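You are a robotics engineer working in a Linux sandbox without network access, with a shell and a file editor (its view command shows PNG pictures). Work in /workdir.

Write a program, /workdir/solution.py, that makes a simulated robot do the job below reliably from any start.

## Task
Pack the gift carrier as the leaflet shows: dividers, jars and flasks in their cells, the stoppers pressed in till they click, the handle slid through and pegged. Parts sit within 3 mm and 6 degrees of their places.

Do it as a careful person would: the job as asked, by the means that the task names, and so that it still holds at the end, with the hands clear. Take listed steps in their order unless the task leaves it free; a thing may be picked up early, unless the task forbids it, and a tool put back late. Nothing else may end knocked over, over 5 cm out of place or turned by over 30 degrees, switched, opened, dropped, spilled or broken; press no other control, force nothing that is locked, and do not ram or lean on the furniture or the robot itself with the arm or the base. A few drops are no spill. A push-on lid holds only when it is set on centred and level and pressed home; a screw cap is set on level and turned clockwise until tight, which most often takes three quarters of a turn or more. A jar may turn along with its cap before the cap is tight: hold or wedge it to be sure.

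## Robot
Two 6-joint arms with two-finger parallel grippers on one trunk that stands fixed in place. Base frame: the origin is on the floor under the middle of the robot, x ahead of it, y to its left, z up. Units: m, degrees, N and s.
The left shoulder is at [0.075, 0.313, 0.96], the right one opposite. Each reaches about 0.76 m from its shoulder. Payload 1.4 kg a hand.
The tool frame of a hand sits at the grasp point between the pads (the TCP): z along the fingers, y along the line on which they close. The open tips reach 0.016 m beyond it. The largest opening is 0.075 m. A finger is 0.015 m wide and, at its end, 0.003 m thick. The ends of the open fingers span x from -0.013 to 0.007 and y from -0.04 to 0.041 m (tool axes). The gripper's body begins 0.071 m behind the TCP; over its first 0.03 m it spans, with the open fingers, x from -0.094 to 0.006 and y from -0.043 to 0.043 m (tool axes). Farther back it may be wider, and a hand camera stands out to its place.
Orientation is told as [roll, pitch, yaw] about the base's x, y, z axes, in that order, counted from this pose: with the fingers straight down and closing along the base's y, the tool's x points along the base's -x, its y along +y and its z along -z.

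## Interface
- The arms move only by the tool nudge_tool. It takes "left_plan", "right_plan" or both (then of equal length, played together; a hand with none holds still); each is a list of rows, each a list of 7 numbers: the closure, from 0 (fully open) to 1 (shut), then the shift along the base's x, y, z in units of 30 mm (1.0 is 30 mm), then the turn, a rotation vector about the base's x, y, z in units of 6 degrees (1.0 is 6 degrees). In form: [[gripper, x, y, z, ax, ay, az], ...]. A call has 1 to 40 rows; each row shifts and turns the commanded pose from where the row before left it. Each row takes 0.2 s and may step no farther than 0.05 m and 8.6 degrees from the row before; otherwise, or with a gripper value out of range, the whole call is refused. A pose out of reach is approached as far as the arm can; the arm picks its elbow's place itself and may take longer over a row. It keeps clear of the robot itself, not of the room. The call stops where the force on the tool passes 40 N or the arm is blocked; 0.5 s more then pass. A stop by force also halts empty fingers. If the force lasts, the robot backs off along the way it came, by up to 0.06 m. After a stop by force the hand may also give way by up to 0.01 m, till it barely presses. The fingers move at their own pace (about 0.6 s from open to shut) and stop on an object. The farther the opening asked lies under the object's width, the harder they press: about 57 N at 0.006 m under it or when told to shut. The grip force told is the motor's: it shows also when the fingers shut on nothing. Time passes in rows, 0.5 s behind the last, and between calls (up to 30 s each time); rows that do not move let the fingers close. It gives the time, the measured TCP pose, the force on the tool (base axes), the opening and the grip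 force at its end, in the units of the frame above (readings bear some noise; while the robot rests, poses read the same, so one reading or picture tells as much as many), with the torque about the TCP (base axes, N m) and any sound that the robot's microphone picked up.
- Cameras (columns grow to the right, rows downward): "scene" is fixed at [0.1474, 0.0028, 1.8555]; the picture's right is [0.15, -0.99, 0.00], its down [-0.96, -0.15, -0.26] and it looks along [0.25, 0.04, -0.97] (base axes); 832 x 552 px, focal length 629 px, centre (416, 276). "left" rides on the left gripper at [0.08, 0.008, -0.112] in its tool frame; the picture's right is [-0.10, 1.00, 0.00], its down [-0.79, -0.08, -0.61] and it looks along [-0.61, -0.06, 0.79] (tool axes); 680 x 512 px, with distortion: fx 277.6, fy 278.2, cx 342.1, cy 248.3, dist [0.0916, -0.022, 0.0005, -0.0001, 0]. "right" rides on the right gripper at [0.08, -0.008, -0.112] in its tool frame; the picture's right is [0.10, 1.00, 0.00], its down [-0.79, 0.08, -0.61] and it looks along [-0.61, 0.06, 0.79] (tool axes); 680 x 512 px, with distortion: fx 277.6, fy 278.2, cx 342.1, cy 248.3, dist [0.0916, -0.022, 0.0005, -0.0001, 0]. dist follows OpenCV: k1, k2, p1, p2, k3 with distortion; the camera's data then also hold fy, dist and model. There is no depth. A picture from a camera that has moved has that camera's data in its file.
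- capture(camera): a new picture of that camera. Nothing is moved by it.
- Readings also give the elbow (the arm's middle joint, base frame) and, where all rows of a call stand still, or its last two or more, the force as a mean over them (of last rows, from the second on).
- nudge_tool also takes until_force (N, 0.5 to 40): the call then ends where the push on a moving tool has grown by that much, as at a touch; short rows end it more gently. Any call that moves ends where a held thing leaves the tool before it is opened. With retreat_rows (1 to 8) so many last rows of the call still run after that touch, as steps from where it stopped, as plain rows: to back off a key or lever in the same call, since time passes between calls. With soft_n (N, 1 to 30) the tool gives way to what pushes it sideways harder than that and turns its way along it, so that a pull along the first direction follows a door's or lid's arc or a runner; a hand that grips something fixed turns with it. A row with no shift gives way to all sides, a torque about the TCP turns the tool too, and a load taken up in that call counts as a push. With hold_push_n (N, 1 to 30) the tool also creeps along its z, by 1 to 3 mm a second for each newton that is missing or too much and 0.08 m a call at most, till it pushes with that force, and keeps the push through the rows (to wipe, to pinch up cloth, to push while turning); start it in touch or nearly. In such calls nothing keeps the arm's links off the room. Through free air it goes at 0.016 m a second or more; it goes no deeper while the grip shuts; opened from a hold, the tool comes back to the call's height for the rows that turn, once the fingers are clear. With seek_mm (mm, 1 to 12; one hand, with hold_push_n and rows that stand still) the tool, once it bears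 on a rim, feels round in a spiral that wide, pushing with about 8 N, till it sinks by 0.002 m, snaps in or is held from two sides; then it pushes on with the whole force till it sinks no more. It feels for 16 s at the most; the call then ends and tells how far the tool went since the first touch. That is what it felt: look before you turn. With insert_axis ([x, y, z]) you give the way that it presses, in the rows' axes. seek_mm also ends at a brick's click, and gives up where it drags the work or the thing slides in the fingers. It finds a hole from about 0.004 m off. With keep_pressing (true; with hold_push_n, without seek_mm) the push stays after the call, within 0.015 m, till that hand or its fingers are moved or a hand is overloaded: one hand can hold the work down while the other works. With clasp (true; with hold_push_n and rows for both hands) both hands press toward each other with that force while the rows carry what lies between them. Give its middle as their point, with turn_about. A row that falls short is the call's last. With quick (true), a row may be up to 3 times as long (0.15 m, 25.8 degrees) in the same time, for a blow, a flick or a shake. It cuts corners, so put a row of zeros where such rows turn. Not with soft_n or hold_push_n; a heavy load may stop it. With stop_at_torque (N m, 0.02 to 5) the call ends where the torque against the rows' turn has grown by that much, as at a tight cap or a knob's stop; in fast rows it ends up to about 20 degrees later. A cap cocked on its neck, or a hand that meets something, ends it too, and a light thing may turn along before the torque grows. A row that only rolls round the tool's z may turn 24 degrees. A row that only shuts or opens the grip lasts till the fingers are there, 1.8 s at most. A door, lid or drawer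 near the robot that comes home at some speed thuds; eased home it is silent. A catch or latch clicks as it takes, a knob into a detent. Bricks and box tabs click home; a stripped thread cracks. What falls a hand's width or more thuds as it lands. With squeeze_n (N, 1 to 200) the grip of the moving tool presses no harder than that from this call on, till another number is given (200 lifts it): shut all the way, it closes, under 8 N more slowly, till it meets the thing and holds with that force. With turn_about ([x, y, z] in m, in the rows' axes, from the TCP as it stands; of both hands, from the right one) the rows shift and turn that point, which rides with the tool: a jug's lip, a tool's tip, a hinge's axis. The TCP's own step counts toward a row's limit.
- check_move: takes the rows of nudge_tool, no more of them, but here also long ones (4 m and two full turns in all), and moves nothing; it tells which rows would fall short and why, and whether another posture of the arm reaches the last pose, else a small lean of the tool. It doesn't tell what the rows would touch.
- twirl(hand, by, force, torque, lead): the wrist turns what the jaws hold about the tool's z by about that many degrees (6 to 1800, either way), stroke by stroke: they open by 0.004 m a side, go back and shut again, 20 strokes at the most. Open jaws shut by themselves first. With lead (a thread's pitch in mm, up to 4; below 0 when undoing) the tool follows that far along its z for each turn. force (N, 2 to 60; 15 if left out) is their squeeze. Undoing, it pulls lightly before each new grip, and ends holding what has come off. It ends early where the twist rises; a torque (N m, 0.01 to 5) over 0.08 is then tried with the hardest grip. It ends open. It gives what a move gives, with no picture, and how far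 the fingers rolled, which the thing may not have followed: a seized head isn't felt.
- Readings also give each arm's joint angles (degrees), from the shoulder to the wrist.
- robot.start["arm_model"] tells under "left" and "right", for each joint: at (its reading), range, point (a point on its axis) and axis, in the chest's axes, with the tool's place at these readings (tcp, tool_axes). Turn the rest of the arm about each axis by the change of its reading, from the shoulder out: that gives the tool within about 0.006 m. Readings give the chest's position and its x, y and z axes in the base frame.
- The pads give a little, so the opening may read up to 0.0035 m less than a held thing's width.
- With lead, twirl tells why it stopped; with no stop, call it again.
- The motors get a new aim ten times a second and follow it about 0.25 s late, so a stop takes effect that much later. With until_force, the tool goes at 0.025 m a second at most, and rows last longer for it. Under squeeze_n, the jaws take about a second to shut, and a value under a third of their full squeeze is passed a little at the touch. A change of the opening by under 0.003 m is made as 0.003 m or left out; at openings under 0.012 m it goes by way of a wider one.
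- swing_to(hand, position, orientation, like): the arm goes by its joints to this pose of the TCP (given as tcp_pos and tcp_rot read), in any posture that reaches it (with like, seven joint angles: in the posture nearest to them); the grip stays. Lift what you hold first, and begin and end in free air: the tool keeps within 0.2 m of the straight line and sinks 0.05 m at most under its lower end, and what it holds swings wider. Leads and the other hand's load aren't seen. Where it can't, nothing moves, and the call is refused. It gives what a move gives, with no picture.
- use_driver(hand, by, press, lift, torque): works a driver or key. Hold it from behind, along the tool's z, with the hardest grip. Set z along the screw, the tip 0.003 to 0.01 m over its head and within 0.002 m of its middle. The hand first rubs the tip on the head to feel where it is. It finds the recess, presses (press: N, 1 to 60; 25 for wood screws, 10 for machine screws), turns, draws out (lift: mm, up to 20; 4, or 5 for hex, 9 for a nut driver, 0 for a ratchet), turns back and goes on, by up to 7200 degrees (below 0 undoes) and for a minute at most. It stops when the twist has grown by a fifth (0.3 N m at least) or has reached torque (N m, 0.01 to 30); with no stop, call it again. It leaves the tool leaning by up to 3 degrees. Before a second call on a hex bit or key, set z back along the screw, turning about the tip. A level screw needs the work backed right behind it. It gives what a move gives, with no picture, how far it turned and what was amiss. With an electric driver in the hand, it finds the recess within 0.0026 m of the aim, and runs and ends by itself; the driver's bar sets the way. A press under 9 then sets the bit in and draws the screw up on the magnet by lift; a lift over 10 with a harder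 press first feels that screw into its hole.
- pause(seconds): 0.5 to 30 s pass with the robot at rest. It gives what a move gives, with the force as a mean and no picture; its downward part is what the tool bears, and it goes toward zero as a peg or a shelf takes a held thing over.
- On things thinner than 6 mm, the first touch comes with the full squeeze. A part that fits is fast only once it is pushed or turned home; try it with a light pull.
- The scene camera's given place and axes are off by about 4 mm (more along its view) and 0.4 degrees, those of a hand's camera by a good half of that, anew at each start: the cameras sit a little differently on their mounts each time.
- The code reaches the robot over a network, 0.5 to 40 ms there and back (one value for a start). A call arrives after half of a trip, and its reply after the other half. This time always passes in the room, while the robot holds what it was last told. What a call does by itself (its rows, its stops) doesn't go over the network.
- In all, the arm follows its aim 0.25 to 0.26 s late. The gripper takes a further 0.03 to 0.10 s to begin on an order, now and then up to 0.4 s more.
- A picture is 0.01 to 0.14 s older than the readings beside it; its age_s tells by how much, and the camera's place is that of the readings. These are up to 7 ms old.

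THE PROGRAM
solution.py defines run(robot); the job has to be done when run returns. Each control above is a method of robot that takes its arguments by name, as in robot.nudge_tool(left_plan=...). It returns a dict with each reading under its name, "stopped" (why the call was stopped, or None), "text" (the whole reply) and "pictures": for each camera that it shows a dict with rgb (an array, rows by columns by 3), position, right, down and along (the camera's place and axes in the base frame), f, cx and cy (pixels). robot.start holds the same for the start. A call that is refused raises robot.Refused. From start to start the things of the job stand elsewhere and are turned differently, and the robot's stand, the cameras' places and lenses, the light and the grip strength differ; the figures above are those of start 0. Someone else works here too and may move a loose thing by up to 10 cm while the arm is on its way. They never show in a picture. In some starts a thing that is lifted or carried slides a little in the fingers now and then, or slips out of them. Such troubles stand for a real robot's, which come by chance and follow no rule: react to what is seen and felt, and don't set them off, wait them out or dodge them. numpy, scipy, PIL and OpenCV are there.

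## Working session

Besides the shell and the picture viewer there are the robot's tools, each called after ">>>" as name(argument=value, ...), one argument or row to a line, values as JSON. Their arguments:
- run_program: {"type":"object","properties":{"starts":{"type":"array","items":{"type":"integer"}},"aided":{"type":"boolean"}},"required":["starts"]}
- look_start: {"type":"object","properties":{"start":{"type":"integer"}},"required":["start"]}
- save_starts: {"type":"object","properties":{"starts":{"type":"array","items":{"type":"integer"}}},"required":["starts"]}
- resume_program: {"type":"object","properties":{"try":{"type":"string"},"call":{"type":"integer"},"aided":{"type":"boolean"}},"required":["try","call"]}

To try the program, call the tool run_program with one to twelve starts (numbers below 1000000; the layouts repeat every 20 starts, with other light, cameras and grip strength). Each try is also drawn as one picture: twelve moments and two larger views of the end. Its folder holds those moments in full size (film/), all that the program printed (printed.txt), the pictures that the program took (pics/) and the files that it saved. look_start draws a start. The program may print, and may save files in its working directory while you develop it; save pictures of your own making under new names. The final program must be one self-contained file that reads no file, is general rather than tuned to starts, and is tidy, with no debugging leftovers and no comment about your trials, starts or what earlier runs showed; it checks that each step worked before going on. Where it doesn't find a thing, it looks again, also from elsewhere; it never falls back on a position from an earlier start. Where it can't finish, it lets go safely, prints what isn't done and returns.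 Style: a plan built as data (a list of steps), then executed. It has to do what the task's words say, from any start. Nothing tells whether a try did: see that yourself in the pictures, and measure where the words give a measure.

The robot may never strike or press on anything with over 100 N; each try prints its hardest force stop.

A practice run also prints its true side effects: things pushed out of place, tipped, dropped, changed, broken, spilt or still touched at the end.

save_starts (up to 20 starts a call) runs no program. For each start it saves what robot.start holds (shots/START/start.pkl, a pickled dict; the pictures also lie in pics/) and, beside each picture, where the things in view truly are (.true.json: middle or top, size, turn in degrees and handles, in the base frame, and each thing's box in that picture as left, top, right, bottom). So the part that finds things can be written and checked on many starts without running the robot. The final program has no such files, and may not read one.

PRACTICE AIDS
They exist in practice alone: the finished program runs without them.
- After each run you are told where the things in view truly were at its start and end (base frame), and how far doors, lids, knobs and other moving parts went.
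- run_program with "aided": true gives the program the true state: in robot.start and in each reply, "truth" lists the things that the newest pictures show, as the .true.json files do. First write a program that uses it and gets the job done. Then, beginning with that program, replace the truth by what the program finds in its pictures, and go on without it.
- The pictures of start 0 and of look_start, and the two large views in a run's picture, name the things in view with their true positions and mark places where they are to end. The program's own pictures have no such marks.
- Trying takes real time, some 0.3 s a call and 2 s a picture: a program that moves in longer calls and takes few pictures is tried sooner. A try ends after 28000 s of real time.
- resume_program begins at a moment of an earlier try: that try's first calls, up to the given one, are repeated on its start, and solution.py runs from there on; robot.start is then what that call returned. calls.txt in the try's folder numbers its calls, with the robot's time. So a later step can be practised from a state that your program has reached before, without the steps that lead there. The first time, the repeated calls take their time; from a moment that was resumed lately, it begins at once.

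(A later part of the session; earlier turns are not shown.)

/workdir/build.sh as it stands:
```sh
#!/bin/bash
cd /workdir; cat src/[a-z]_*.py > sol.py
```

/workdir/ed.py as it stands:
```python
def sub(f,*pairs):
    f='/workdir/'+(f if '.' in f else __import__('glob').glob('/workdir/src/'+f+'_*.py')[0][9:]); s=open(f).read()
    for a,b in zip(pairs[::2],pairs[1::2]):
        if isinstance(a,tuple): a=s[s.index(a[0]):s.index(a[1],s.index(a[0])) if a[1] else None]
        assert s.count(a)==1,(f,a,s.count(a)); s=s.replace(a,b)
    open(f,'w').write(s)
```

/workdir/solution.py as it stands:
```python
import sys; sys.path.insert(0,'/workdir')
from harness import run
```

```bash
cd /workdir; cat runs/055_start126/dev.txt | head -40; echo ----; cat runs/055_start129/dev.txt | head -40
```

```text
   0 STEP -2 finding the parts
  51 done -2 t 102 real 168 
  51 STEP -1 drawing the carrier ne
  51  pick carrier left at 417.2 76.1 846.5 up 1.00 grip -64.5 -67.6 46.0 lean -0 tilt 0 cost 0.1 play 7.5
  55    fit carrier ll 0.60 n790 d 0.1 -1.4 0.7 0.1 -0.2 -0.2 
  62    creep l 0.3/3 1.5/-1 1.1/0 0.7/1 0.8/-0 1.2/0 0.7/-0 lead 1.6 0.5 -1.8 F -0.1 0.8 1.9
  63    opening 7.7 58.0
  68    fit carrier ls 0.72 n789 d -0.6 -0.1 -0.0 -0.0 -0.0 1.0 
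  68 done -1 t 152 real 192 
  68 STEP 0 the long divider at 0 
  69  pick long divider right at 536.7 -204.1 797.8 up 1.00 grip -49.9 0.0 50.0 lean -7 tilt 7 cost 0.5 play 7.5
  73    fit long divider rr 0.77 n389 d 0.5 -0.2 0.5 -0.0 -0.4 -0.0 err 51.7 12.8 0.3 tilt 1/0 BAD
  80    creep r 0.4/-1 0.2/0 1.2/-1 0.3/2 0.7/2 0.4/1 0.3/1 lead -0.5 0.4 -2.1 F -1.4 -0.8 2.5
  81    opening 2.1 57.8
  87    fit carrier rl 0.00 n0 d 0.0 0.0 0.0 0.0 0.0 0.0 
  87 TROUBLE Lost the carrier is not where it was best_fit<locate<anchor<look<check
Trying again: the carrier is not where it was
  91 NOT done 0 t 192 real 219 
  91 STEP -2 finding the parts
 110    fit carrier lsllllll 0.00 n0 d 0.0 0.0 0.0 0.0 0.0 0.0 
 110 done -2 t 228 real 266 
 110 STEP 0 the long divider at 0 
 114    fit carrier rl 0.71 n819 d 1.2 -0.5 -0.2 -0.0 0.0 -0.1 
 114    fit long divider rl 0.75 n242 d 0.5 1.5 -1.6 -0.1 0.1 -0.1 err -0.6 -1.1 0.2 tilt 0/1
 120    creep r 1.8/-3 1.2/-1 0.9/-1 0.8/-0 1.4/1 0.5/-1 lead -2.3 1.1 -0.3 F -3.5 -3.1 -0.8
 122    fit carrier rl 0.76 n817 d 0.3 0.1 -0.2 0.0 -0.0 0.1 
 122    fit long divider rl 0.68 n183 d 0.2 0.6 -0.4 -0.0 0.1 -0.2 err -0.1 -0.7 -0.3 tilt 0/0
 134    creep r 3.0/-5 2.8/0 2.0/-0 0.8/0 0.6g-2 0.6g-1 0.6g0 0.8g2 0.9g0 0.8g0 0.6g1 0.8g-0 lead 1.5 2.0 2.6 F -1.1 -0.5 -1.3
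 138    fit carrier rl 0.78 n835 d 0.2 -0.1 -0.0 -0.0 -0.0 -0.1 
 138    fit long divider rl 0.67 n305 d -0.1 0.1 0.4 0.1 0.5 -0.2 err -0.3 0.2 -0.1 tilt 1/0
 139 done 0 t 268 real 308 mine -0.1 -0.4 0.4 | true 0.0 0.0 0.5 tilt 0
 139 STEP -1 drawing the carrier ne
 140  pick carrier left at 427.8 65.4 846.3 up 1.00 grip -64.5 -67.6 46.0 lean -0 tilt 0 cost 0.2 play 7.5
 144    fit carrier ll 0.66 n892 d 0.3 0.6 0.5 -0.2 -0.0 0.1 
 151    creep l 1.2/2 1.0/1 0.4/1 1.6/-1 1.3/0 0.6/0 0.5/0 lead 1.7 0.5 -2.0 F -0.3 0.0 2.3
 152    opening 7.7 58.2
 157    fit carrier ls 0.73 n803 d 0.5 -0.8 -0.0 -0.0 -0.0 0.6 
 157 done -1 t 293 real 325 
 157 STEP 1 the short divider at -
 158  pick short divider right at 438.6 -206.6 797.9 up 1.00 grip -38.2 0.0 50.0 lean -14 tilt 14 cost 0.4 play 7.5
----
   0 STEP -2 finding the parts
  50 done -2 t 100 real 158 
  50 STEP -1 drawing the carrier ne
  50  pick carrier left at 441.8 49.6 846.3 up 1.00 grip -64.5 -67.6 46.0 lean -0 tilt 0 cost 0.2 play 7.5
  54    fit carrier ll 0.00 n0 d 0.0 0.0 0.0 0.0 0.0 0.0 
  54 TROUBLE Lost the carrier is not where it was best_fit<locate<pick<take
Trying again: the carrier is not where it was
  55 NOT done -1 t 140 real 171 
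  55 STEP -2 finding the parts
 104    fit carrier lrlrllrs 0.00 n0 d 0.0 0.0 0.0 0.0 0.0 0.0 
 104    fit long divider rlrrrslr 0.72 n1354 d 0.1 -1.6 -0.4 0.1 -1.2 0.2 
 104    fit short divider rlrrrrrr 0.76 n832 d -0.3 -1.8 -0.4 -0.2 0.5 0.2 
 104    fit short divider rrrrrrlr 0.75 n924 d 0.1 -1.6 -0.6 -0.1 -0.1 -0.0 
 104    fit handle rrrrrrrr 0.69 n1880 d -0.1 -1.3 -0.5 0.0 -0.0 -0.0 
 104    fit ajvar jar llllllrl 0.65 n1344 d 0.1 -0.1 0.8 0.1 -0.2 0.0 
 104    fit plum butter jar llllllls 0.62 n1310 d 0.0 -0.5 0.9 0.0 0.0 0.1 
 104    fit flask lllllrs 0.61 n1310 d 0.0 -0.6 0.8 -0.2 -0.2 0.0 
 104    fit flask lllrlrls 0.60 n1394 d -1.2 0.2 0.9 0.1 0.3 -0.0 
 104    fit flask llllrslr 0.55 n1155 d 0.1 -0.5 0.3 -0.0 0.0 0.0 
 104    fit apricot jar llllllls 0.63 n1193 d 0.2 -0.5 0.5 -0.1 0.1 -0.0 
 104    fit peg rrrrrrrr 0.67 n760 d -0.0 -0.4 0.5 -0.5 0.7 -1.5 
 104    fit peg rrrrrrll 0.59 n763 d 0.2 -1.0 0.0 0.1 -0.0 -1.7 
 104    fit stopper lllllslr 0.70 n605 d 0.2 -0.3 0.6 0.4 -0.1 -0.0 
 104    fit stopper llllllls 0.67 n552 d 0.3 0.1 0.4 0.7 -0.0 -0.1 
 104    fit stopper llllllls 0.72 n596 d -0.0 -0.4 0.6 0.3 0.3 -0.0 
 104 done -2 t 238 real 239 
 104 STEP -1 drawing the carrier ne
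 104 done -1 t 238 real 239 
 104 STEP 0 the long divider at 0 
 104  pick long divider right at 549.2 -244.9 797.5 up 1.00 grip -49.9 0.0 50.0 lean -7 tilt 7 cost 1.4 play 7.5
 108    fit long divider rr 0.69 n366 d 2.0 3.6 -0.4 -0.3 2.6 -0.3 err 4.2 1.8 -1.2 tilt 1/0 BAD
 108    creep r 2.6/18 lead 0.0 0.0 0.0 F -0.2 0.9 1.3
 108 TROUBLE NoWay the way leads out of reach line<creep<pick<take<fetch
Trying again: the way leads out of reach
 111 NOT done 0 t 255 real 250 
 111 STEP 0 the long divider at 0 
 111  pick long divider right at 551.3 -241.3 797.1 up 1.00 grip -13.2 0.0 53.9 lean -14 tilt 14 cost 1.7 play 7.5
 115    fit long divider rr 0.81 n365 d -0.9 -0.2 0.1 0.4 -3.1 0.1 err 3.3 1.6 -1.2 tilt 2/0
 122    creep r 3.1/-5 2.3/2 1.6/2 0.7/2 0.4/-1 1.0/-0 0.3/-2 lead 1.6 1.3 0.3 F 0.0 -1.4 1.3
 123    opening 2.1 53.2
```

```bash
cd /workdir; cat src/a_base.py src/b_chain.py src/c_view.py src/d_shape.py
```

```text
"""Packs the gift carrier as its leaflet shows.

The arms read their poses some degrees off, so the program first calibrates them from their own
cameras. It then finds every part by matching its outline in several pictures, and works through
PLAN. Lengths are in metres and angles in radians; poses are 4x4 matrices in the base frame.
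"""
import collections
import contextlib
import copy
import itertools

import cv2
import numpy as np
from scipy import sparse
from scipy.sparse.csgraph import connected_components, dijkstra
from scipy.spatial.transform import Rotation

MM = 0.001
DEG = np.pi / 180
EX, EY, EZ = np.eye(3)
DOWN = np.diag([-1.0, 1.0, -1.0])
SIDES = {"left": 1, "right": -1}
TABLE = 0.760
BOARD = 0.770


class Trouble(Exception):
    """An action did not work out; the step that it belongs to may be tried again."""


class Lost(Trouble):
    """A thing is not where it was thought to be."""


class NoWay(Trouble):
    """No free way or grip has been found for a hand."""


class Blocked(Trouble):
    """Something holds a hand back."""


# ---------------------------------------------------------------- geometry

def dot(a, b):
    return np.einsum("...i,...i", a, b)


def norm(v):
    return np.sqrt(dot(v, v))


def unit(v):
    v = np.asarray(v, float)
    return v / (norm(v)[..., None] + 1e-12)


def wrap(angle):
    return (angle + np.pi) % (2 * np.pi) - np.pi


def turn(vector):
    return Rotation.from_rotvec(np.reshape(vector, (-1, 3))).as_matrix().reshape(*np.shape(vector), 3)


def pose(R=np.eye(3), p=(0, 0, 0)):
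    R, p = np.asarray(R, float), np.asarray(p, float)
    T = np.zeros(np.broadcast_shapes(R.shape[:-2], p.shape[:-1]) + (4, 4))
    T[..., :3, :3], T[..., :3, 3], T[..., 3, 3] = R, p, 1
    return T


def inverse(T):
    R = np.swapaxes(T[..., :3, :3], -1, -2)
    return pose(R, -(R @ T[..., :3, 3:])[..., 0])


def carry(T, points):
    """The points of a body that has pose T, or each of a stack of poses."""
    return points @ np.swapaxes(T[..., :3, :3], -1, -2) + T[..., None, :3, 3]


def moved(T, shift):
    return pose(T[..., :3, :3], T[..., :3, 3] + shift)


def step_to(A, B):
    """The shift and the turn, in base axes, that lead from pose A to pose B."""
    shift, spin = B[..., :3, 3] - A[..., :3, 3], B[..., :3, :3] @ np.swapaxes(A[..., :3, :3], -1, -2)
    return np.concatenate([shift, Rotation.from_matrix(spin.reshape(-1, 3, 3)).as_rotvec().reshape(shift.shape)], -1)


def stepped(T, step):
    return pose(turn(step[..., 3:]) @ T[..., :3, :3], T[..., :3, 3] + step[..., :3])


def angle_between(a, b):
    return np.arccos(np.clip(dot(unit(a), unit(b)), -1, 1))


def heading(v):
    return np.arctan2(v[..., 1], v[..., 0])


def squared_up(R):
    U, _, V = np.linalg.svd(R)
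    return U @ V


# ---------------------------------------------------------------- kinematics

class Chain:
    """Kinematics of one arm, with the errors of its readings.

    Its six angles are the yaw, three pitches, the wrist's swing and the tool's roll. `errors` holds
    the joints' offsets, their sag under the arm's weight, the camera's seat and the arm's stand, six
    numbers each.
    """

    def __init__(self, start, side):
        model = start["arm_model"][side]
        chest = np.array(start["chest axes"]).T
        real = [0, 1, 3, 4, 5, 6]
        points = np.array(model["point"])[real] @ chest.T + start["chest position"]
        axes = unit(np.array(model["axis"])[real] @ chest.T)
        tool = pose(squared_up(chest @ np.array(model["tool_axes"]).T), chest @ model["tcp"] + start["chest position"])
        wrist = points[4] + axes[4] * ((points[5] - points[4]) @ axes[4])
        self.base = np.array([points[0, 0], points[0, 1], points[1, 2]])
        self.links = norm(np.diff([self.base, *points[1:4], wrist], axis=0))
        self.wrist = carry(inverse(tool), wrist[None])[0]
        here = self.angles(tool)
        sign = np.sign(np.sum(self.frames(here)[2] * axes, axis=1))
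        travel = (np.array(model["range"]) - np.array(model["at"])[:, None])[real] * DEG
        ends = here[:, None] + sign[:, None] * travel
        self.low, self.high = ends.min(axis=1), ends.max(axis=1)
        self.low[2] = 8 * DEG
        look = Rotation.from_euler("xyz", [-37.73, 0, 90 + 5.6 * SIDES[side]], degrees=True)
        self.given_mount = pose(look.as_matrix(), [0.0797, 0.0078 * SIDES[side], -0.112])
        self.errors = np.zeros(24)

    def angles(self, T):
        """Joint angles for a tool pose, or for a stack of them; NaN where the arm is too short."""
        R = T[..., :3, :3]
        w = T[..., :3, 3] + R @ self.wrist - self.base
        yaw = heading(w)
        out = np.stack([np.cos(yaw), np.sin(yaw), 0 * yaw], -1)
        z = R[..., 2]
        dip = np.arctan2(-z[..., 2], dot(z, out))
        swing = np.arcsin(np.clip(dot(z, np.cross(EZ, out)), -1, 1))
        across = np.sin(dip)[..., None] * out + np.cos(dip)[..., None] * EZ
        roll = np.arctan2(dot(across, R[..., 1]), -dot(across, R[..., 0]))
        l0, l1, l2, l3 = self.links
        r = norm(w[..., :2]) - l0 - l3 * np.cos(dip)
        h = -w[..., 2] - l3 * np.sin(dip)
        with np.errstate(invalid="ignore"):
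            elbow = np.arccos((r * r + h * h - l1 * l1 - l2 * l2) / (2 * l1 * l2))
        shoulder = np.arctan2(h, r) - np.arctan2(l2 * np.sin(elbow), l1 + l2 * np.cos(elbow))
        return np.stack([yaw, shoulder, elbow, wrap(dip - shoulder - elbow), swing, roll], -1)

    def frames(self, q):
        """The tool's pose, and a point and the axis of each joint."""
        cos, sin = np.cos(q)[..., None], np.sin(q)[..., None]
        out = cos[..., 0, :] * EX + sin[..., 0, :] * EY
        side = np.cross(EZ, out)
        points, dip = [self.base + 0 * out], 0 * q[..., :1]
        for k, length in enumerate(self.links):
            dip = dip + (q[..., k:k + 1] if k else 0)
            ahead = np.cos(dip) * out - np.sin(dip) * EZ
            points.append(points[-1] + length * ahead)
        across = np.sin(dip) * out + np.cos(dip) * EZ
        z = cos[..., 4, :] * ahead + sin[..., 4, :] * side
        y = cos[..., 4, :] * side - sin[..., 4, :] * ahead
        R = np.stack([sin[..., 5, :] * y - cos[..., 5, :] * across, sin[..., 5, :] * across + cos[..., 5, :] * y, z], -1)
        axes = np.stack([EZ + 0 * out, side, side, side, across, z], -2)
        return pose(R, points[-1] - R @ self.wrist), np.stack(points + points[-1:], -2), axes

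    def tool(self, q):
        return self.frames(q)[0]

    def weight(self, q):
        """The torque of the arm's own weight on each joint."""
        tool, points, axes = self.frames(q)
        p = np.moveaxis(points, -2, 0)
        middles = [(p[1] + p[2]) / 2, (p[2] + p[3]) / 2, p[3], p[4], p[4] + 0.06 * tool[..., :3, 2]]
        torque = np.zeros(q.shape)
        for link, (middle, mass) in enumerate(zip(middles, (1.5, 1.0, 0.5, 0.4, 0.7))):
            about = dot(np.cross(middle[..., None, :] - points, -9.81 * mass * EZ), axes)
            torque[..., :link + 2] += about[..., :link + 2]
        return torque

    def slip(self, q):
        """How far the joints truly lie from their readings."""
        return self.errors[:6] + self.errors[6:12] * self.weight(q)

    def true_angles(self, read):
        q = self.angles(read)
        return q + self.slip(q)

    def as_read(self, q):
        """The tool pose that is read when the joints truly stand at q."""
        return self.tool(q - self.slip(q - self.errors[:6]))

    def slack(self, q):
        """How far the joints are from their ends; negative out of reach."""
        q = q - self.errors[:6]
        return np.nan_to_num(np.minimum(q - self.low, self.high - q).min(axis=-1), nan=-1)

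    @property
    def mount(self):
        return stepped(self.given_mount, self.errors[12:18])

    @property
    def stand(self):
        return stepped(np.eye(4), self.errors[18:])

    def solve(self, T):
        """True joint angles for a true tool pose."""
        return self.angles(inverse(self.stand) @ T)

    def place(self, q):
        """The true tool pose at true joint angles."""
        return self.stand @ self.tool(q)

    def camera(self, read):
        return self.place(self.true_angles(read)) @ self.mount


# ---------------------------------------------------------------- pictures

class View:
    """A picture, with the best known pose of its camera and the pose and opening that were read of each hand."""

    def __init__(self, name, picture, hands=None):
        self.name, self.hands = name, hands
        self.rgb = np.ascontiguousarray(picture["rgb"])
        self.focal = np.array([picture["f"], picture.get("fy", picture["f"])])
        self.centre = np.array([picture["cx"], picture["cy"]])
        self.dist = np.array(picture.get("dist", np.zeros(5)), float)
        axes = squared_up(np.stack([picture["right"], picture["down"], picture["along"]], 1))
        self.T = pose(axes, picture["position"])
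        self.size = np.array(self.rgb.shape[1::-1])
        self.cache = {}
        self.cover([])

    def project(self, points):
        """Pixels of points in the base frame; far outside for what the camera cannot see."""
        x, y, depth = (points @ axis - self.T[:3, 3] @ axis for axis in self.T[:3, :3].T)
        x, y = x / np.maximum(depth, 1e-6), y / np.maximum(depth, 1e-6)
        r2 = np.minimum(x * x + y * y, 3.0)
        k1, k2, p1, p2, k3 = self.dist
        gain = 1 + r2 * (k1 + r2 * (k2 + r2 * k3))
        u = x * gain + 2 * p1 * x * y + p2 * (r2 + 2 * x * x)
        v = y * gain + 2 * p2 * x * y + p1 * (r2 + 2 * y * y)
        return np.stack([u * self.focal[0] + self.centre[0], v * self.focal[1] + self.centre[1]], -1).clip(-2e4, 2e4)

    def cover(self, pieces):
        """Marks what convex pieces of the robot, given as sets of points, take up in the picture."""
        self.pieces, covered = pieces, np.zeros(self.rgb.shape[:2], np.uint8)
        covered[[0, -1]] = covered[:, [0, -1]] = 1
        for points in pieces:
            points = points[(points - self.T[:3, 3]) @ self.T[:3, 2] > 0.01]
            if len(points):
                cv2.fillConvexPoly(covered, cv2.convexHull(np.round(self.project(points)).astype(np.int32)), 1)
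        self.free = 1 - cv2.dilate(covered, np.ones((7, 7)))

    def normalised(self, pixels):
        K = np.array([[self.focal[0], 0, self.centre[0]], [0, self.focal[1], self.centre[1]], [0, 0, 1]])
        return cv2.undistortPointsIter(np.float64(pixels)[:, None], K, self.dist, None, None, (3, 30, 1e-8))[:, 0]

    def rays(self, normalised):
        return unit(np.c_[normalised, np.ones(len(normalised))] @ self.T[:3, :3].T)


def sample(image, pixels):
    """Values of an image at an array of pixels; 0 outside."""
    flat = pixels.reshape(-1, 2).astype(np.float32)
    padded = np.resize(flat, (len(flat) // 1024 + 1, 1024, 2))
    values = cv2.remap(image, padded, None, cv2.INTER_LINEAR)
    return values.reshape(-1, *image.shape[2:])[:len(flat)].reshape(pixels.shape[:-1] + image.shape[2:])


# ---------------------------------------------------------------- shapes

class Solids:
    """Boxes and upright cylinders, each with a pose and half sizes, for questions of room and sight."""

    def __init__(self, poses=(), halves=(), round_=()):
        self.poses = np.reshape(poses, (-1, 4, 4))
        self.halves = np.reshape(halves, (-1, 3))
        self.round = np.array(round_, bool)

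    def __add__(self, other):
        return Solids(np.r_[self.poses, other.poses], np.r_[self.halves, other.halves], np.r_[self.round, other.round])

    def at(self, T):
        return Solids(T @ self.poses, self.halves, self.round)

    def gap(self, points, radii=0.0, most=0.03):
        """From each ball to the nearest solid, up to `most`; negative inside."""
        flat = np.ascontiguousarray(points.reshape(-1, 3).T, np.float32)
        radii = np.broadcast_to(np.float32(radii), points.shape[:-1]).ravel()
        least = np.full(len(radii), most, np.float32)
        low, high = flat - (radii + most), flat + (radii + most)
        extents = (np.abs(self.poses[:, :3, :3]) @ self.halves[..., None])[..., 0]
        starts, ends = np.float32(self.poses[:, :3, 3] - extents), np.float32(self.poses[:, :3, 3] + extents)
        within = (starts < high.max(axis=1, initial=-9)) & (ends > low.min(axis=1, initial=9))
        for k in np.flatnonzero(within.all(axis=1)):
            near = np.flatnonzero((low[2] < ends[k, 2]) & (low[1] < ends[k, 1]) & (high[1] > starts[k, 1])
                                  & (low[0] < ends[k, 0]) & (high[0] > starts[k, 0]))
            T, half = np.float32(self.poses[k]), np.float32(self.halves[k])
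            local = T[:3, :3].T @ (flat[:, near] - T[:3, 3:])
            if self.round[k]:
                out = np.array([np.hypot(local[0], local[1]) - half[0], np.abs(local[2]) - half[2]])
            else:
                out = np.abs(local) - half[:, None]
            gap = np.sqrt(np.sum(np.maximum(out, 0) ** 2, axis=0)) + np.minimum(out.max(axis=0), 0)
            least[near] = np.minimum(least[near], gap - radii[near])
        return least.reshape(points.shape[:-1])

    def skins(self, spacing):
        """Points on the surface of each solid."""
        skins = []
        for T, half, is_round in zip(self.poses, self.halves, self.round):
            x, y, z = (np.linspace(-h, h, int(2 * h / spacing) + 2) for h in half)
            if is_round:
                points = np.array([(*p, h) for p in circle(half[0], int(6.3 * half[0] / spacing) + 8) for h in z])
            else:
                points = np.array(list(itertools.product(x, y, z)))
                points = points[(np.abs(points) == half).any(axis=1)]
            skins.append(carry(T, points))
        return skins

    def hides(self, points, eye, inset=0.6 * MM):
        """Whether a solid stands between the eye and each point."""
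        middle = points.mean(axis=0)
        apart = self.poses[:, :3, 3] - middle
        along = np.clip(apart @ (eye - middle) / dot(eye - middle, eye - middle), 0, 1)
        near = norm(apart - along[:, None] * (eye - middle)) < norm(self.halves) + norm(points - middle).max()
        back, is_round = inverse(self.poses[near]), self.round[near]
        start = np.moveaxis(carry(back, points), -1, 0).copy()
        way = np.moveaxis(carry(back, eye[None]), -1, 0) - start + 1e-12
        half = (self.halves[near] - inset).T[..., None]
        low, high = (-half - start) / way, (half - start) / way
        enter, leave = np.minimum(low, high), np.maximum(low, high)
        (x, y, _), (u, v, _) = start[:, is_round], way[:, is_round]
        a, b = u * u + v * v, u * x + v * y
        root = np.sqrt(np.maximum(b * b - a * (x * x + y * y - half[0, is_round] ** 2), 0))
        enter[:2, is_round], leave[:2, is_round] = (-b - root) / a, (-b + root) / a
        return (np.maximum(enter.max(axis=0), 0) < np.minimum(leave.min(axis=0), 1)).any(axis=0)


def box(x, y, z):
    """A box from its spans in millimetres."""
    spans = np.sort(np.array([x, y, z], float), axis=1) * MM
    return Solids([pose(p=spans.mean(axis=1))], [np.diff(spans)[:, 0] / 2], [False])


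def drum(radius, low, high, x=0):
    return Solids([pose(p=[x * MM, 0, (low + high) / 2 * MM])], np.array([radius, radius, (high - low) / 2]) * MM, [True])


def rod(a, b, radius):
    z = unit(b - a)
    x = unit(np.cross(z, np.eye(3)[np.argmin(np.abs(z))]))
    return Solids([pose(np.c_[x, np.cross(z, x), z], (a + b) / 2)], [radius, radius, norm(b - a) / 2], [True])


def prism(corners, axis, span, hollow=False, sides=True):
    """The edges of a polygon swept along an axis, in millimetres: both ends and the normals of both faces."""
    corners = np.array(corners, float)
    flat = np.insert(corners, axis, 0, axis=1)
    along = np.eye(3)[axis]
    ahead = np.roll(flat, -1, axis=0)
    way = np.sign(np.cross(flat, ahead).sum(axis=0) @ along) * (-1 if hollow else 1)
    out = unit(np.cross(ahead - flat, along)) * way
    low, high = sorted(span)
    edges = [np.stack([flat + along * at, ahead + along * at, out, along * face + 0 * out], 1) for at, face in ((low, -1), (high, 1))]
    if sides:
        edges.append(np.stack([flat + along * low, flat + along * high, out, np.roll(out, 1, axis=0)], 1))
    return np.concatenate(edges)


def block(x, y, z):
    return prism(oblong(x, y), 2, z)


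def hole(radius, x, y, height):
    """The edge of a round hole in a level face."""
    return prism(circle(radius, 12, (x, y)), 2, (height, height), hollow=True, sides=False)[12:]


def oblong(a, b):
    return [(a[0], b[0]), (a[1], b[0]), (a[1], b[1]), (a[0], b[1])]


def mirrored(half):
    """A polygon from its half at positive first coordinates."""
    return list(half) + [(-a, b) for a, b in reversed(half)]


def circle(radius, count, centre=(0, 0)):
    angles = np.arange(count) * 2 * np.pi / count
    return np.c_[np.cos(angles), np.sin(angles)] * radius + centre


class Shape:
    """A rigid thing: its solids, its sharp edges and the flanks of what is round about its z axis.

    `rims` are (radius, height, face) with face 1 for a rim seen from above and -1 from below; `flanks` are
    pairs of (radius, height). All are given in millimetres. Glassware names what is `opaque` in it.
    """

    def __init__(self, solids, edges=(), rims=(), flanks=(), spacing=3.0, opaque=None):
        self.solids = sum(solids, Solids())
        self.opaque = sum(opaque or solids, Solids())
        rows = []
        for a, b, *normals in np.concatenate(edges) if len(edges) else ():
            count = max(1, round(norm(b - a) / spacing))
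            rows += [[(a + (b - a) * (k + 0.5) / count) * MM, unit(b - a), *normals] for k in range(count)]
        for radius, height, face in rims:
            for x, y in circle(1, max(10, round(6.3 * radius / spacing))):
                rows.append([np.array([x * radius, y * radius, height]) * MM, (-y, x, 0), (x, y, 0), EZ * face])
        self.marks = np.array(rows, float).reshape(-1, 4, 3)
        rows = []
        for a, b in np.array(flanks, float).reshape(-1, 2, 2):
            count = max(1, round(norm(b - a) / spacing))
            rows += [[*(a + (b - a) * (k + 0.5) / count) * MM, *unit(b - a)] for k in range(count)]
        self.flanks = np.array(rows).reshape(-1, 4)

    def outline(self, eye):
        """Points and tangents of the edges, and which face an eye, or each of a stack of eyes, in the own frame."""
        eye = eye[..., None, :]
        sight = eye - self.marks[:, 0]
        facing = np.maximum(dot(sight, self.marks[:, 2]), dot(sight, self.marks[:, 3])) > 0
        points, tangents, seen = [self.marks[:, 0] + 0 * eye], [self.marks[:, 1] + 0 * eye], [facing]
        radius, height, outward, upward = self.flanks.T
        cosine = (radius + outward / upward * (eye[..., 2] - height)) / (norm(eye[..., :2]) + 1e-9)
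        for way in (-1, 1):
            angle = heading(eye) + way * np.arccos(np.clip(cosine, -1, 1))
            radial = np.stack([np.cos(angle), np.sin(angle), 0 * angle], -1)
            points.append(radial * radius[:, None] + height[:, None] * EZ)
            tangents.append(radial * outward[:, None] + upward[:, None] * EZ)
            seen.append(np.abs(cosine) < 0.95)
        return np.concatenate(points, -2), np.concatenate(tangents, -2), np.concatenate(seen, -1)
```

```bash
cd /workdir; cat src/g_calib.py src/n_job.py
```

```text
# ---------------------------------------------------------------- calibration

ERROR_MEAN = np.r_[np.zeros(6), np.array([0, 0.04, 0.04, 0.6, 1.4, 0]) * DEG, np.zeros(12)]
ERROR_SPREAD = np.r_[np.array([2, 1.5, 1.5, 3, 2, 3]) * DEG, np.array([0.001, 0.02, 0.04, 0.2, 0.3, 0.001]) * DEG,
                     np.repeat([2 * MM, 0.25 * DEG, 1 * MM, 0.03 * DEG], 3)]
TRUNK_SPREAD = np.repeat([40 * MM, 2 * DEG], 3)
JOINT_PLAY = np.array([0.08, 0.04, 0.05, 0.1, 0.12, 0.15]) * DEG


def feature_tracks(views):
    """Points seen in three views or more: the view, the track and the place in the picture of each sighting."""
    sift = cv2.SIFT_create(1400, contrastThreshold=0.02, enable_precise_upscale=True)
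    places, looks = [], []
    for view in views:
        keys, look = sift.detectAndCompute(cv2.cvtColor(view.rgb, cv2.COLOR_RGB2GRAY), view.free)
        places.append(view.normalised([key.pt for key in keys]))
        looks.append(np.sqrt(look / look.sum(axis=1, keepdims=True)))
    first = np.cumsum([0] + [len(p) for p in places])
    pairs = []
    for i, j in itertools.combinations(range(len(views)), 2):
        alike = looks[i] @ looks[j].T
        a = np.arange(len(alike))
        b = alike.argmax(axis=1)
        mutual, best = alike.argmax(axis=0)[b] == a, alike[a, b]
        alike[a, b] = 0
        plane = unit(np.cross(views[j].T[:3, 3] - views[i].T[:3, 3], views[i].rays(places[i])))
        good = mutual & (1 - best < 0.58 * (1 - alike.max(axis=1)))
        good &= np.abs(np.sum(plane * views[j].rays(places[j][b]), -1)) < 0.2
        a, b = a[good], b[good]
        if len(a) < 14:
            continue
        _, agree = cv2.findEssentialMat(places[i][a], places[j][b], np.eye(3), cv2.RANSAC, 0.99, 1 / 280)
        if agree is not None and agree.sum() >= 12 and agree.mean() > 0.5:
            pairs.append(np.c_[a + first[i], b + first[j]][agree[:, 0] > 0])
    pairs = np.concatenate(pairs)
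    graph = sparse.coo_matrix((np.ones(len(pairs)), pairs.T), shape=(first[-1], first[-1]))
    track = connected_components(graph, directed=False)[1]
    seen_in = np.repeat(np.arange(len(views)), np.diff(first))
    count = np.bincount(track)
    distinct = np.bincount(np.unique(np.c_[track, seen_in], axis=0)[:, 0])
    keep = ((count >= 3) & (count == distinct))[track]
    return seen_in[keep], np.unique(track[keep], return_inverse=True)[1], np.concatenate(places)[keep]


def triangulate(cameras, seen_in, track, places):
    rays = unit(np.einsum("nij,nj->ni", cameras[seen_in, :3, :3], np.c_[places, np.ones(len(places))]))
    across = np.eye(3) - rays[:, :, None] * rays[:, None]
    A, b = np.zeros((track.max() + 1, 3, 3)), np.zeros((track.max() + 1, 3, 1))
    np.add.at(A, track, across)
    np.add.at(b, track, across @ cameras[seen_in, :3, 3:])
    return np.linalg.solve(A + 1e-6 * np.eye(3), b)[..., 0]


def camera_jacobian(chain, read):
    """How the camera's pose changes with each of the arm's errors."""
    q = chain.true_angles(read)
    tool, points, axes = chain.frames(q)
    lens = (tool @ chain.mount)[:3, 3]
    joints = np.r_[np.cross(axes, lens - points).T, axes.T]
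    stand = np.eye(6)
    stand[:3, 3:] = np.cross(np.eye(3), chain.stand[:3, :3] @ lens).T
    own = np.c_[joints, joints * chain.weight(q), np.kron(np.eye(2), tool[:3, :3])]
    return np.c_[np.kron(np.eye(2), chain.stand[:3, :3]) @ own, stand]


def camera_seat(chain, views):
    """What the sight of its own open fingers tells of a camera's seat, as a mean and a covariance."""
    own = [copy.copy(view) for view in views if view.hands[view.name][1] > OPEN - 2 * MM]
    for view in own:
        view.T = chain.given_mount
        view.cover([])
    lever = np.eye(6)
    lever[:3, 3:] = np.cross(np.eye(3), chain.given_mount[:3, 3]).T
    match = fit(finger_outline(OPEN), np.eye(4), own, np.linalg.inv(lever) @ freedom(2.3, 0.25), reaches=(12, 5, 3), seeds=1500)
    seat = step_to(chain.given_mount, inverse(match.T) @ chain.given_mount)
    return seat, lever @ match.covariance @ lever.T + np.diag(np.repeat([0.3 * MM, 0.05 * DEG], 3) ** 2)


class Calibration:
    """Bundle adjustment of views under the arms' kinematics, from features and from the edges of known bodies.

    The unknowns are the poses of the views and the bodies, and last the errors of both arms.
    """

    def __init__(self, chains, views, seats):
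        self.chains, self.views, self.given = chains, views, [view.T for view in views]
        self.seen_in, self.track, self.places = feature_tracks(views)
        self.mean = np.tile(ERROR_MEAN, 2)
        prior = np.diag(np.tile(ERROR_SPREAD, 2) ** 2) + np.kron(np.ones((2, 2)), np.diag(np.r_[np.zeros(18), TRUNK_SPREAD ** 2]))
        for k, side in enumerate(chains):
            seat = slice(24 * k + 12, 24 * k + 18)
            self.mean[seat], prior[seat, seat] = seats[side]
        self.information = np.linalg.inv(prior)
        self.points = self.sure = None

    def feature_terms(self, n, scale):
        """The normal equations of the features, and the function that moves their points along with a change."""
        seen_in, track, m = self.seen_in, self.track, len(self.track)
        cameras, focal = np.array([view.T for view in self.views])[seen_in], np.array([view.focal[0] for view in self.views])[seen_in]
        offset = self.points[track] - cameras[:, :3, 3]
        local = np.einsum("nji,nj->ni", cameras[:, :3, :3], offset)
        depth = np.maximum(local[:, 2:], 0.05)
        miss = (local[:, :2] / depth - self.places) * focal[:, None]
        trust = (local[:, 2] > 0.05) / np.sqrt(1 + (norm(miss) / scale) ** 2) / max(0.4, scale / 4)
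        lens = np.concatenate([np.eye(2) + np.zeros((m, 1, 1)), -(local[:, :2] / depth)[..., None]], 2)
        by_point = (lens * (focal * trust / depth[:, 0])[:, None, None]) @ np.swapaxes(cameras[:, :3, :3], 1, 2)
        by_camera = np.concatenate([-by_point, np.cross(by_point, offset[:, None])], 2)
        Jp = sparse.bsr_matrix((by_point, track, np.arange(m + 1)), shape=(2 * m, self.points.size)).tocsr()
        Jc = sparse.bsr_matrix((by_camera, seen_in, np.arange(m + 1)), shape=(2 * m, n)).tocsr()
        residual = (miss * trust[:, None]).ravel()
        blocks = (Jp.T @ Jp + sparse.identity(self.points.size)).tobsr((3, 3))
        blocks.data = np.linalg.inv(blocks.data)
        mixed = Jc.T @ Jp
        self.sure = (np.bincount(track, norm(miss) < 1) >= 3) & (np.trace(blocks.data, axis1=1, axis2=2) < (4 * MM) ** 2)
        return ((Jc.T @ Jc - mixed @ blocks @ mixed.T).toarray(), Jc.T @ residual - mixed @ (blocks @ (Jp.T @ residual)),
                lambda change: self.points - (blocks @ (Jp.T @ residual + mixed.T @ change)).reshape(-1, 3))

    def view_terms(self, n):
        """For each view: how its distance from the expected pose changes, that distance, and its weight."""
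        for i, view in enumerate(self.views):
            J = np.eye(6, n, 6 * i)
            spread, expected = np.diag(np.repeat([5 * MM, 0.4 * DEG], 3) ** 2), self.given[i]
            if view.name in self.chains:
                chain, read, first = self.chains[view.name], view.hands[view.name][0], n - 48 + 24 * list(SIDES).index(view.name)
                J[:, first:first + 24] = -camera_jacobian(chain, read)
                play = J[:, first:first + 6] * JOINT_PLAY
                spread, expected = play @ play.T + np.diag(np.repeat([0.15 * MM, 0.03 * DEG], 3) ** 2), chain.camera(read)
            yield J, step_to(expected, view.T), np.linalg.inv(spread)

    def body_terms(self, n, bodies, blur):
        """The same for each body in each view, and for its standing level at its height."""
        for k, (shape, T, height) in enumerate(bodies):
            own = np.eye(6, n, 6 * (len(self.views) + k))
            yield own[2:5], np.r_[T[2, 3] - height, np.cross(EZ, T[:3, 2])[:2]], np.diag(np.array([0.2 * MM, 0.05 * DEG, 0.05 * DEG]) ** -2)
            for i, view in enumerate(self.views):
                motion, where, strength = outline_terms(shape, T, view, Solids(), int(2 * blur + 1))
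                weights = strength * np.exp(-0.5 * (where / blur) ** 2)
                pull = np.sum(weights ** 2 * where, axis=0) / (np.sum(weights ** 2, axis=0) + 1e-12)
                lever = np.eye(6)
                lever[:3, 3:] = np.cross(np.eye(3), T[:3, 3] - view.T[:3, 3]).T
                yield motion.T @ (own - lever @ np.eye(6, n, 6 * i)), -pull, np.diag(weights.max(axis=0, initial=0) / blur ** 2)

    def adjust(self, scales, bodies=()):
        """One round for each scale of error, in pixels. Bodies are lists of a shape, its pose and its height."""
        n = 6 * (len(self.views) + len(bodies)) + 48
        for round_, scale in enumerate(scales):
            if round_ in (0, 3, 6, 10):
                self.points = triangulate(np.array([view.T for view in self.views]), self.seen_in, self.track, self.places)
            H, g, moved_points = self.feature_terms(n, scale / 3 if bodies else scale)
            errors = np.concatenate([chain.errors for chain in self.chains.values()])
            for J, miss, weight in [*self.view_terms(n), *self.body_terms(n, bodies, scale),
                                    (np.eye(48, n, n - 48), errors - self.mean, self.information)]:
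                H, g = H + J.T @ weight @ J, g + J.T @ weight @ miss
            change = -np.linalg.solve(H, g)
            self.points, steps = moved_points(change), change[:-48].reshape(-1, 6)
            for view, step in zip(self.views, steps):
                view.T = stepped(view.T, step)
            for body, step in zip(bodies, steps[len(self.views):]):
                body[1] = stepped(body[1], step)
            for chain, own in zip(self.chains.values(), (errors + change[-48:]).reshape(2, 24)):
                chain.errors = own


# ---------------------------------------------------------------- the steps of the job

class Survey:
    """Looks over the table, and finds anew whatever is not where it was."""

    name, attempts = "finding the parts", 14

    def done(self, rig):
        return rig.surveyed and rig.table.carrier

    def ready(self, rig):
        return True

    def perform(self, rig):
        views = rig.tour()
        if rig.table is None:
            rig.calibrate(views)
        else:
            rig.table.follow_boards(views)
        table = rig.table
        kinds = [KINDS["carrier"]] if rig.holder else KINDS.values()
        for thing in [thing for thing in table.things if thing.kind in kinds and not thing.step]:
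            if not still_there(rig, thing, views):
                table.lose(thing)
        for kind in kinds:
            steps = [step for step in PACKING if step.kind is kind and step.host(table) and not step.part(table)]
            table.search(kind, views, [step.place(table) for step in steps if table.lost], 4 + 8 * min(rig.tried[self], 3))
            for step, thing in itertools.product(steps, table.of(kind)):
                if norm(thing.T[:3, 3] - step.place(table)[:3, 3]) < 12 * MM:
                    step.claim(table, thing)
        rig.surveyed = rig.tried[self] > 2 or all(len(table.of(kind)) == CONTENTS.get(kind.name, 1) for kind in kinds)


class DrawNear:
    """Slides the carrier to where both arms reach it well."""

    name, attempts = "drawing the carrier near", 3

    def done(self, rig):
        table = rig.table
        return table and table.carrier and norm(table.carrier.T[:2, 3] - table.berth) < 25 * MM

    def ready(self, rig):
        return rig.table and rig.table.carrier and not rig.holder

    def perform(self, rig):
        table, carrier = rig.table, rig.table.carrier
        carrier.T = carrier.twin_near(pose(turn(-90 * DEG * EZ)))
        berth = berth_for_carrier(rig, carrier)
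        if berth is not None:
            arm, _ = take(rig, carrier, 1 * MM * EZ, Stand(berth, 1 * MM * EZ))
            try:
                expect(arm.line(berth @ inverse(carrier.twin_near(berth)) @ arm.goal, pace=8 * MM, rest=2), "sliding the carrier")
            finally:
                let_go(arm, 5 * MM)
                carrier.T = carrier.twin_near(berth)
                table.put(carrier, pose(turn(EZ * heading(carrier.T[:3, 0])), np.r_[carrier.T[:2, 3], TABLE]))
            locate(rig, carrier, [rig.look(arm.side), rig.look("scene")], 3, 0.1, 0.02)
        table.berth = carrier.T[:2, 3]


class Review:
    """Measures the packed vessels once more, for they can be nudged while their neighbours go in.

    Whatever is amiss by then gets another chance, before the handle bars the way.
    """

    name, attempts = "checking the vessels", 4

    def done(self, rig):
        return rig.reviewed

    def ready(self, rig):
        return rig.table and rig.table.carrier and not rig.holder

    def perform(self, rig):
        table, views = rig.table, []
        vessels = [thing for thing in table.things if thing.step and thing.kind.filled]
        tops = carry(table.carrier.T, np.array([(x, y, 110) for x in (-65, 0, 65) for y in (-32, 32)]) * MM)
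        for side, arm in rig.arms.items():
            arm.travel(vantage(rig, arm, tops, unit([-0.5, 0.6 * SIDES[side], 1]), rig.obstacles(arm), table.screens(*vessels)), OPEN)
            views.append(rig.look(side))
            rig.park(arm)
        anchor(rig, views)
        for thing in vessels:
            locate(rig, thing, views, 1.5, 0.4, 0.3)
        rig.reviewed = True
        for step in PACKING:
            rig.tried[step] = min(rig.tried[step], step.attempts - 2)


SET_DOWN = Insertion.lower, Insertion.release
SLOT = Insertion.slot, Insertion.release
PRESS_HOME = Insertion.lodge, Insertion.release, Insertion.press
CENTRE = Insertion.centre, Insertion.release
PIN = Insertion.draw_along, Insertion.lower, Insertion.release


class Pack:
    """Packs one part. Its `seat` and its `way` out are given in the carrier's frame, in millimetres.

    Before the `narrows`, which lie at these distances from the seat, it has to be `within` so much of its line.
    It sits `on` the part of an earlier step, or else in the carrier itself. `ending` is what brings it home.
    It is put in anew if it is then seen more than `near` from its seat, or later on a little more;
    a vessel that misses once more is aimed against its drift.
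    """

    attempts = 9

    def __init__(self, name, seat, way, narrows, ending=SET_DOWN, within=1.5, near=1.6, yaw=0, on=None, short=(), swing=0):
        self.name, self.kind = f"the {name} at {seat[0]:g} mm from the carrier's middle", KINDS[name]
        self.seat, self.way = pose(turn(EZ * yaw * DEG), np.array(seat) * MM), np.array(way) * MM
        self.narrows, self.within, self.near = [each * MM for each in narrows], within * MM, near * MM
        self.ending, self.on, self.short, self.swing = ending, on, short, swing

    def part(self, table):
        return next((thing for thing in table.things if thing.step is self), None)

    def host(self, table):
        return self.on.part(table) if self.on else table.carrier

    def place(self, table):
        """Where the part has to end."""
        if not self.on:
            return table.carrier.T @ self.seat
        return self.host(table).twin_near(self.on.place(table)) @ inverse(self.on.seat) @ self.seat

    def claim(self, table, thing):
        """Notes that a thing is in. A stopper that has clicked is one with its flask."""
        thing.step, thing.host = self, self.host(table)
        if thing.clicked:
            thing.T, thing.host.shape = self.place(table), STOPPERED_FLASK

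    def miss(self, table):
        """How far the part is from its seat. It cannot lie below that, and the handle can only be off along its way."""
        miss = self.part(table).middle - carry(self.place(table), self.kind.middle[None])[0]
        miss[2] -= np.clip(miss[2], -3 * MM, 0)
        return abs(miss @ table.carrier.T[:3, 0]) if self.ending is CENTRE and norm(miss) < 5 * MM else norm(miss)

    def done(self, rig):
        thing = rig.table and self.part(rig.table)
        if not thing or self.ending is PRESS_HOME or not self.host(rig.table):
            return thing and thing.clicked
        place = self.place(rig.table)
        lean = angle_between(thing.twin_near(place)[:3, 2], place[:3, 2])
        return thing.settled and self.miss(rig.table) < self.near + max(0.3, 0.2 * thing.refits) * MM and lean < 5 * DEG

    def ready(self, rig):
        thing = rig.table and self.part(rig.table)
        return rig.table and self.host(rig.table) and not (thing and thing.refits > 3)

    def perform(self, rig):
        table, arm, R = rig.table, rig.holder, rig.table.carrier.T[:3, :3]
        thing, stand = self.part(table), Stand(self.place(table), R @ self.way, short=self.short, swing=self.swing)
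        if arm and (thing or arm.held.kind is not self.kind):
            set_aside(rig, arm)
        elif arm and self.kind.tint is not CARD and (arm.failures % 4 == 3 or not np.isfinite(best_hold(rig, arm, stand).cost)):
            with contextlib.suppress(NoWay):
                set_aside(rig, arm)
        if thing:
            thing.refits += 1
            back = 0.5 * MM if self.ending is CENTRE else self.narrows[-1] + LEAD_IN
            stand = Stand(self.place(table), R @ unit(self.way) * back, short=self.short)
            arm = fetch(rig, thing, stand.way, stand)
        else:
            arm = rig.holder or fetch(rig, self.next_part(table), 40 * MM * EZ, stand)
        if self.kind.tint is CARD and not np.isfinite(best_hold(rig, arm, stand).cost):
            arm = hand_over(rig, arm, stand)
        thing = arm.held
        rig.reviewed &= not self.kind.filled
        Insertion(rig, arm, self, stand).perform()
        thing.settled = self.miss(table) < self.near + 0.15 * MM * thing.refits
        if thing.refits and self.kind.filled and not thing.settled:
            thing.drift = np.clip(thing.drift + 0.5 * (thing.T - self.place(table))[:3, 3] * [1, 1, 0], -1.5 * MM, 1.5 * MM)

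    def next_part(self, table):
        loose = [thing for thing in table.of(self.kind) if not thing.step]
        if not loose:
            raise Lost(f"no {self.kind.name} is in sight")
        return min(loose, key=lambda thing: thing.T[0, 3] + 0.1 * (thing.T[2, 2] < 0.9) + 0.1 * thing.handicap.max() + 0.3 * thing.shunned)


FLASKS = [Pack("flask", (x, 32.5, 5.5), (0, 0, 80), [56, -4]) for x in (65, 0, -65)]
BAR = Pack("handle", (0, 0, 141), (262, 0, 0), [238, 38], CENTRE, within=2.0, near=1.4)
PLAN = [
    Survey(),
    DrawNear(),
    Pack("long divider", (0, 0, 5.5), (0, 0, 68), [44], SLOT, near=2.4, short=(15, 28), swing=32),
    *[Pack("short divider", (x, 0, 5.5), (0, 0, 80), [56, 44], SLOT, within=1.2, near=2.4, yaw=90, short=(12,)) for x in (-32.5, 32.5)],
    *FLASKS,
    *[Pack("stopper", (x, 32.5, 109.4), (0, 0, 35), [11], PRESS_HOME, within=1.0, on=flask) for x, flask in zip((65, 0, -65), FLASKS)],
    *[Pack(name, (x, -32.5, 5.5), (0, 0, 80), [56, -4]) for name, x in (("ajvar jar", -65), ("plum butter jar", 0), ("apricot jar", 65))],
    Review(),
    BAR,
    *[Pack("peg", (x, 0, 135), (0, 0, 48), [24], PIN, within=1.0, near=2.0, on=BAR, short=(7, 13)) for x in (-116, 116)]]
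PACKING = [step for step in PLAN if isinstance(step, Pack)]


# ---------------------------------------------------------------- working through the plan

SETBACKS = Trouble, ValueError, LookupError  # The last two are raised by sums on pictures that show too little.


def recover(rig, trouble):
    """Gets both hands clear after something has gone wrong."""
    print(f"Trying again: {trouble}")
    rig.surveyed &= isinstance(trouble, NoWay) and str(trouble) != rig.last_trouble or bool(rig.holder and isinstance(trouble, Blocked))
    rig.last_trouble = str(trouble)
    for arm in sorted(rig.arms.values(), key=lambda arm: bool(arm.held or arm.refuge is not None)):
        with contextlib.suppress(*SETBACKS, rig.robot.Refused):
            if arm.held:
                arm.failures += 1
                arm.open_to(0)
                if "left the tool" in str(trouble) or arm.opening < 1 * MM:
                    rig.table.lose(arm.held)
                    arm.held, rig.surveyed = None, False
            if arm.refuge is not None:
                arm.relax()
                arm.line(arm.refuge)
            if arm.held and arm.held.kind is BAR.kind and norm((arm.held.T - BAR.place(rig.table))[:2, 3]) < 12 * MM:
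                let_go(arm, 7 * MM)
                rig.surveyed = False
            if not arm.held:
                rig.park(arm)


def next_step(rig):
    return next((step for step in PLAN if rig.tried[step] < step.attempts and not step.done(rig) and step.ready(rig)), None)


def attempt(rig, step):
    rig.tried[step] += 1
    try:
        step.perform(rig)
    except (*SETBACKS, rig.robot.Refused) as trouble:
        recover(rig, trouble)


def withdraw(rig):
    """Sets down what is still held and takes the hands clear."""
    for arm in sorted(rig.arms.values(), key=lambda arm: not arm.held):
        for _ in range(3):
            try:
                if arm.held:
                    set_aside(rig, arm)
                rig.park(arm)
            except (*SETBACKS, rig.robot.Refused) as trouble:
                recover(rig, trouble)


def run(robot):
    rig = Rig(robot)
    while step := next_step(rig):
        attempt(rig, step)
    withdraw(rig)
    undone = [step.name for step in PACKING if not step.done(rig)]
    print("Not done: " + "; ".join(undone) if undone else "The carrier is packed.")
```

```bash
cd /workdir; python - <<'E'
from ed import sub
sub('n', '''    rig.surveyed &= isinstance(trouble, NoWay) and str(trouble) != rig.last_trouble or bool(rig.holder and isinstance(trouble, Blocked))
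''', '''    new_dead_end = isinstance(trouble, NoWay) and str(trouble) != rig.last_trouble
    held_back = isinstance(trouble, Blocked) and bool(rig.holder)
    rig.surveyed &= new_dead_end or held_back
''')
E
./build.sh; python -c "import sol; print(len(sol.PLAN))"; python -m pyflakes sol.py 2>&1 | head; grep -n "print(\|open(\|pickle\|truth\|import " sol.py; awk '{ if (length($0)>140) print FILENAME": "FNR": "length($0) }' src/*.py; cp sol.py solution.py; cp sol.py fallback2.py
```

```text
18
python3.13: No module named pyflakes
7:import collections
8:import contextlib
9:import copy
10:import itertools
12:import cv2
13:import numpy as np
14:from scipy import sparse
15:from scipy.sparse.csgraph import connected_components, dijkstra
16:from scipy.spatial.transform import Rotation
2407:    print(f"Trying again: {trouble}")
2460:    print("Not done: " + "; ".join(undone) if undone else "The carrier is packed.")
src/k_plan.py: 113: 146
```

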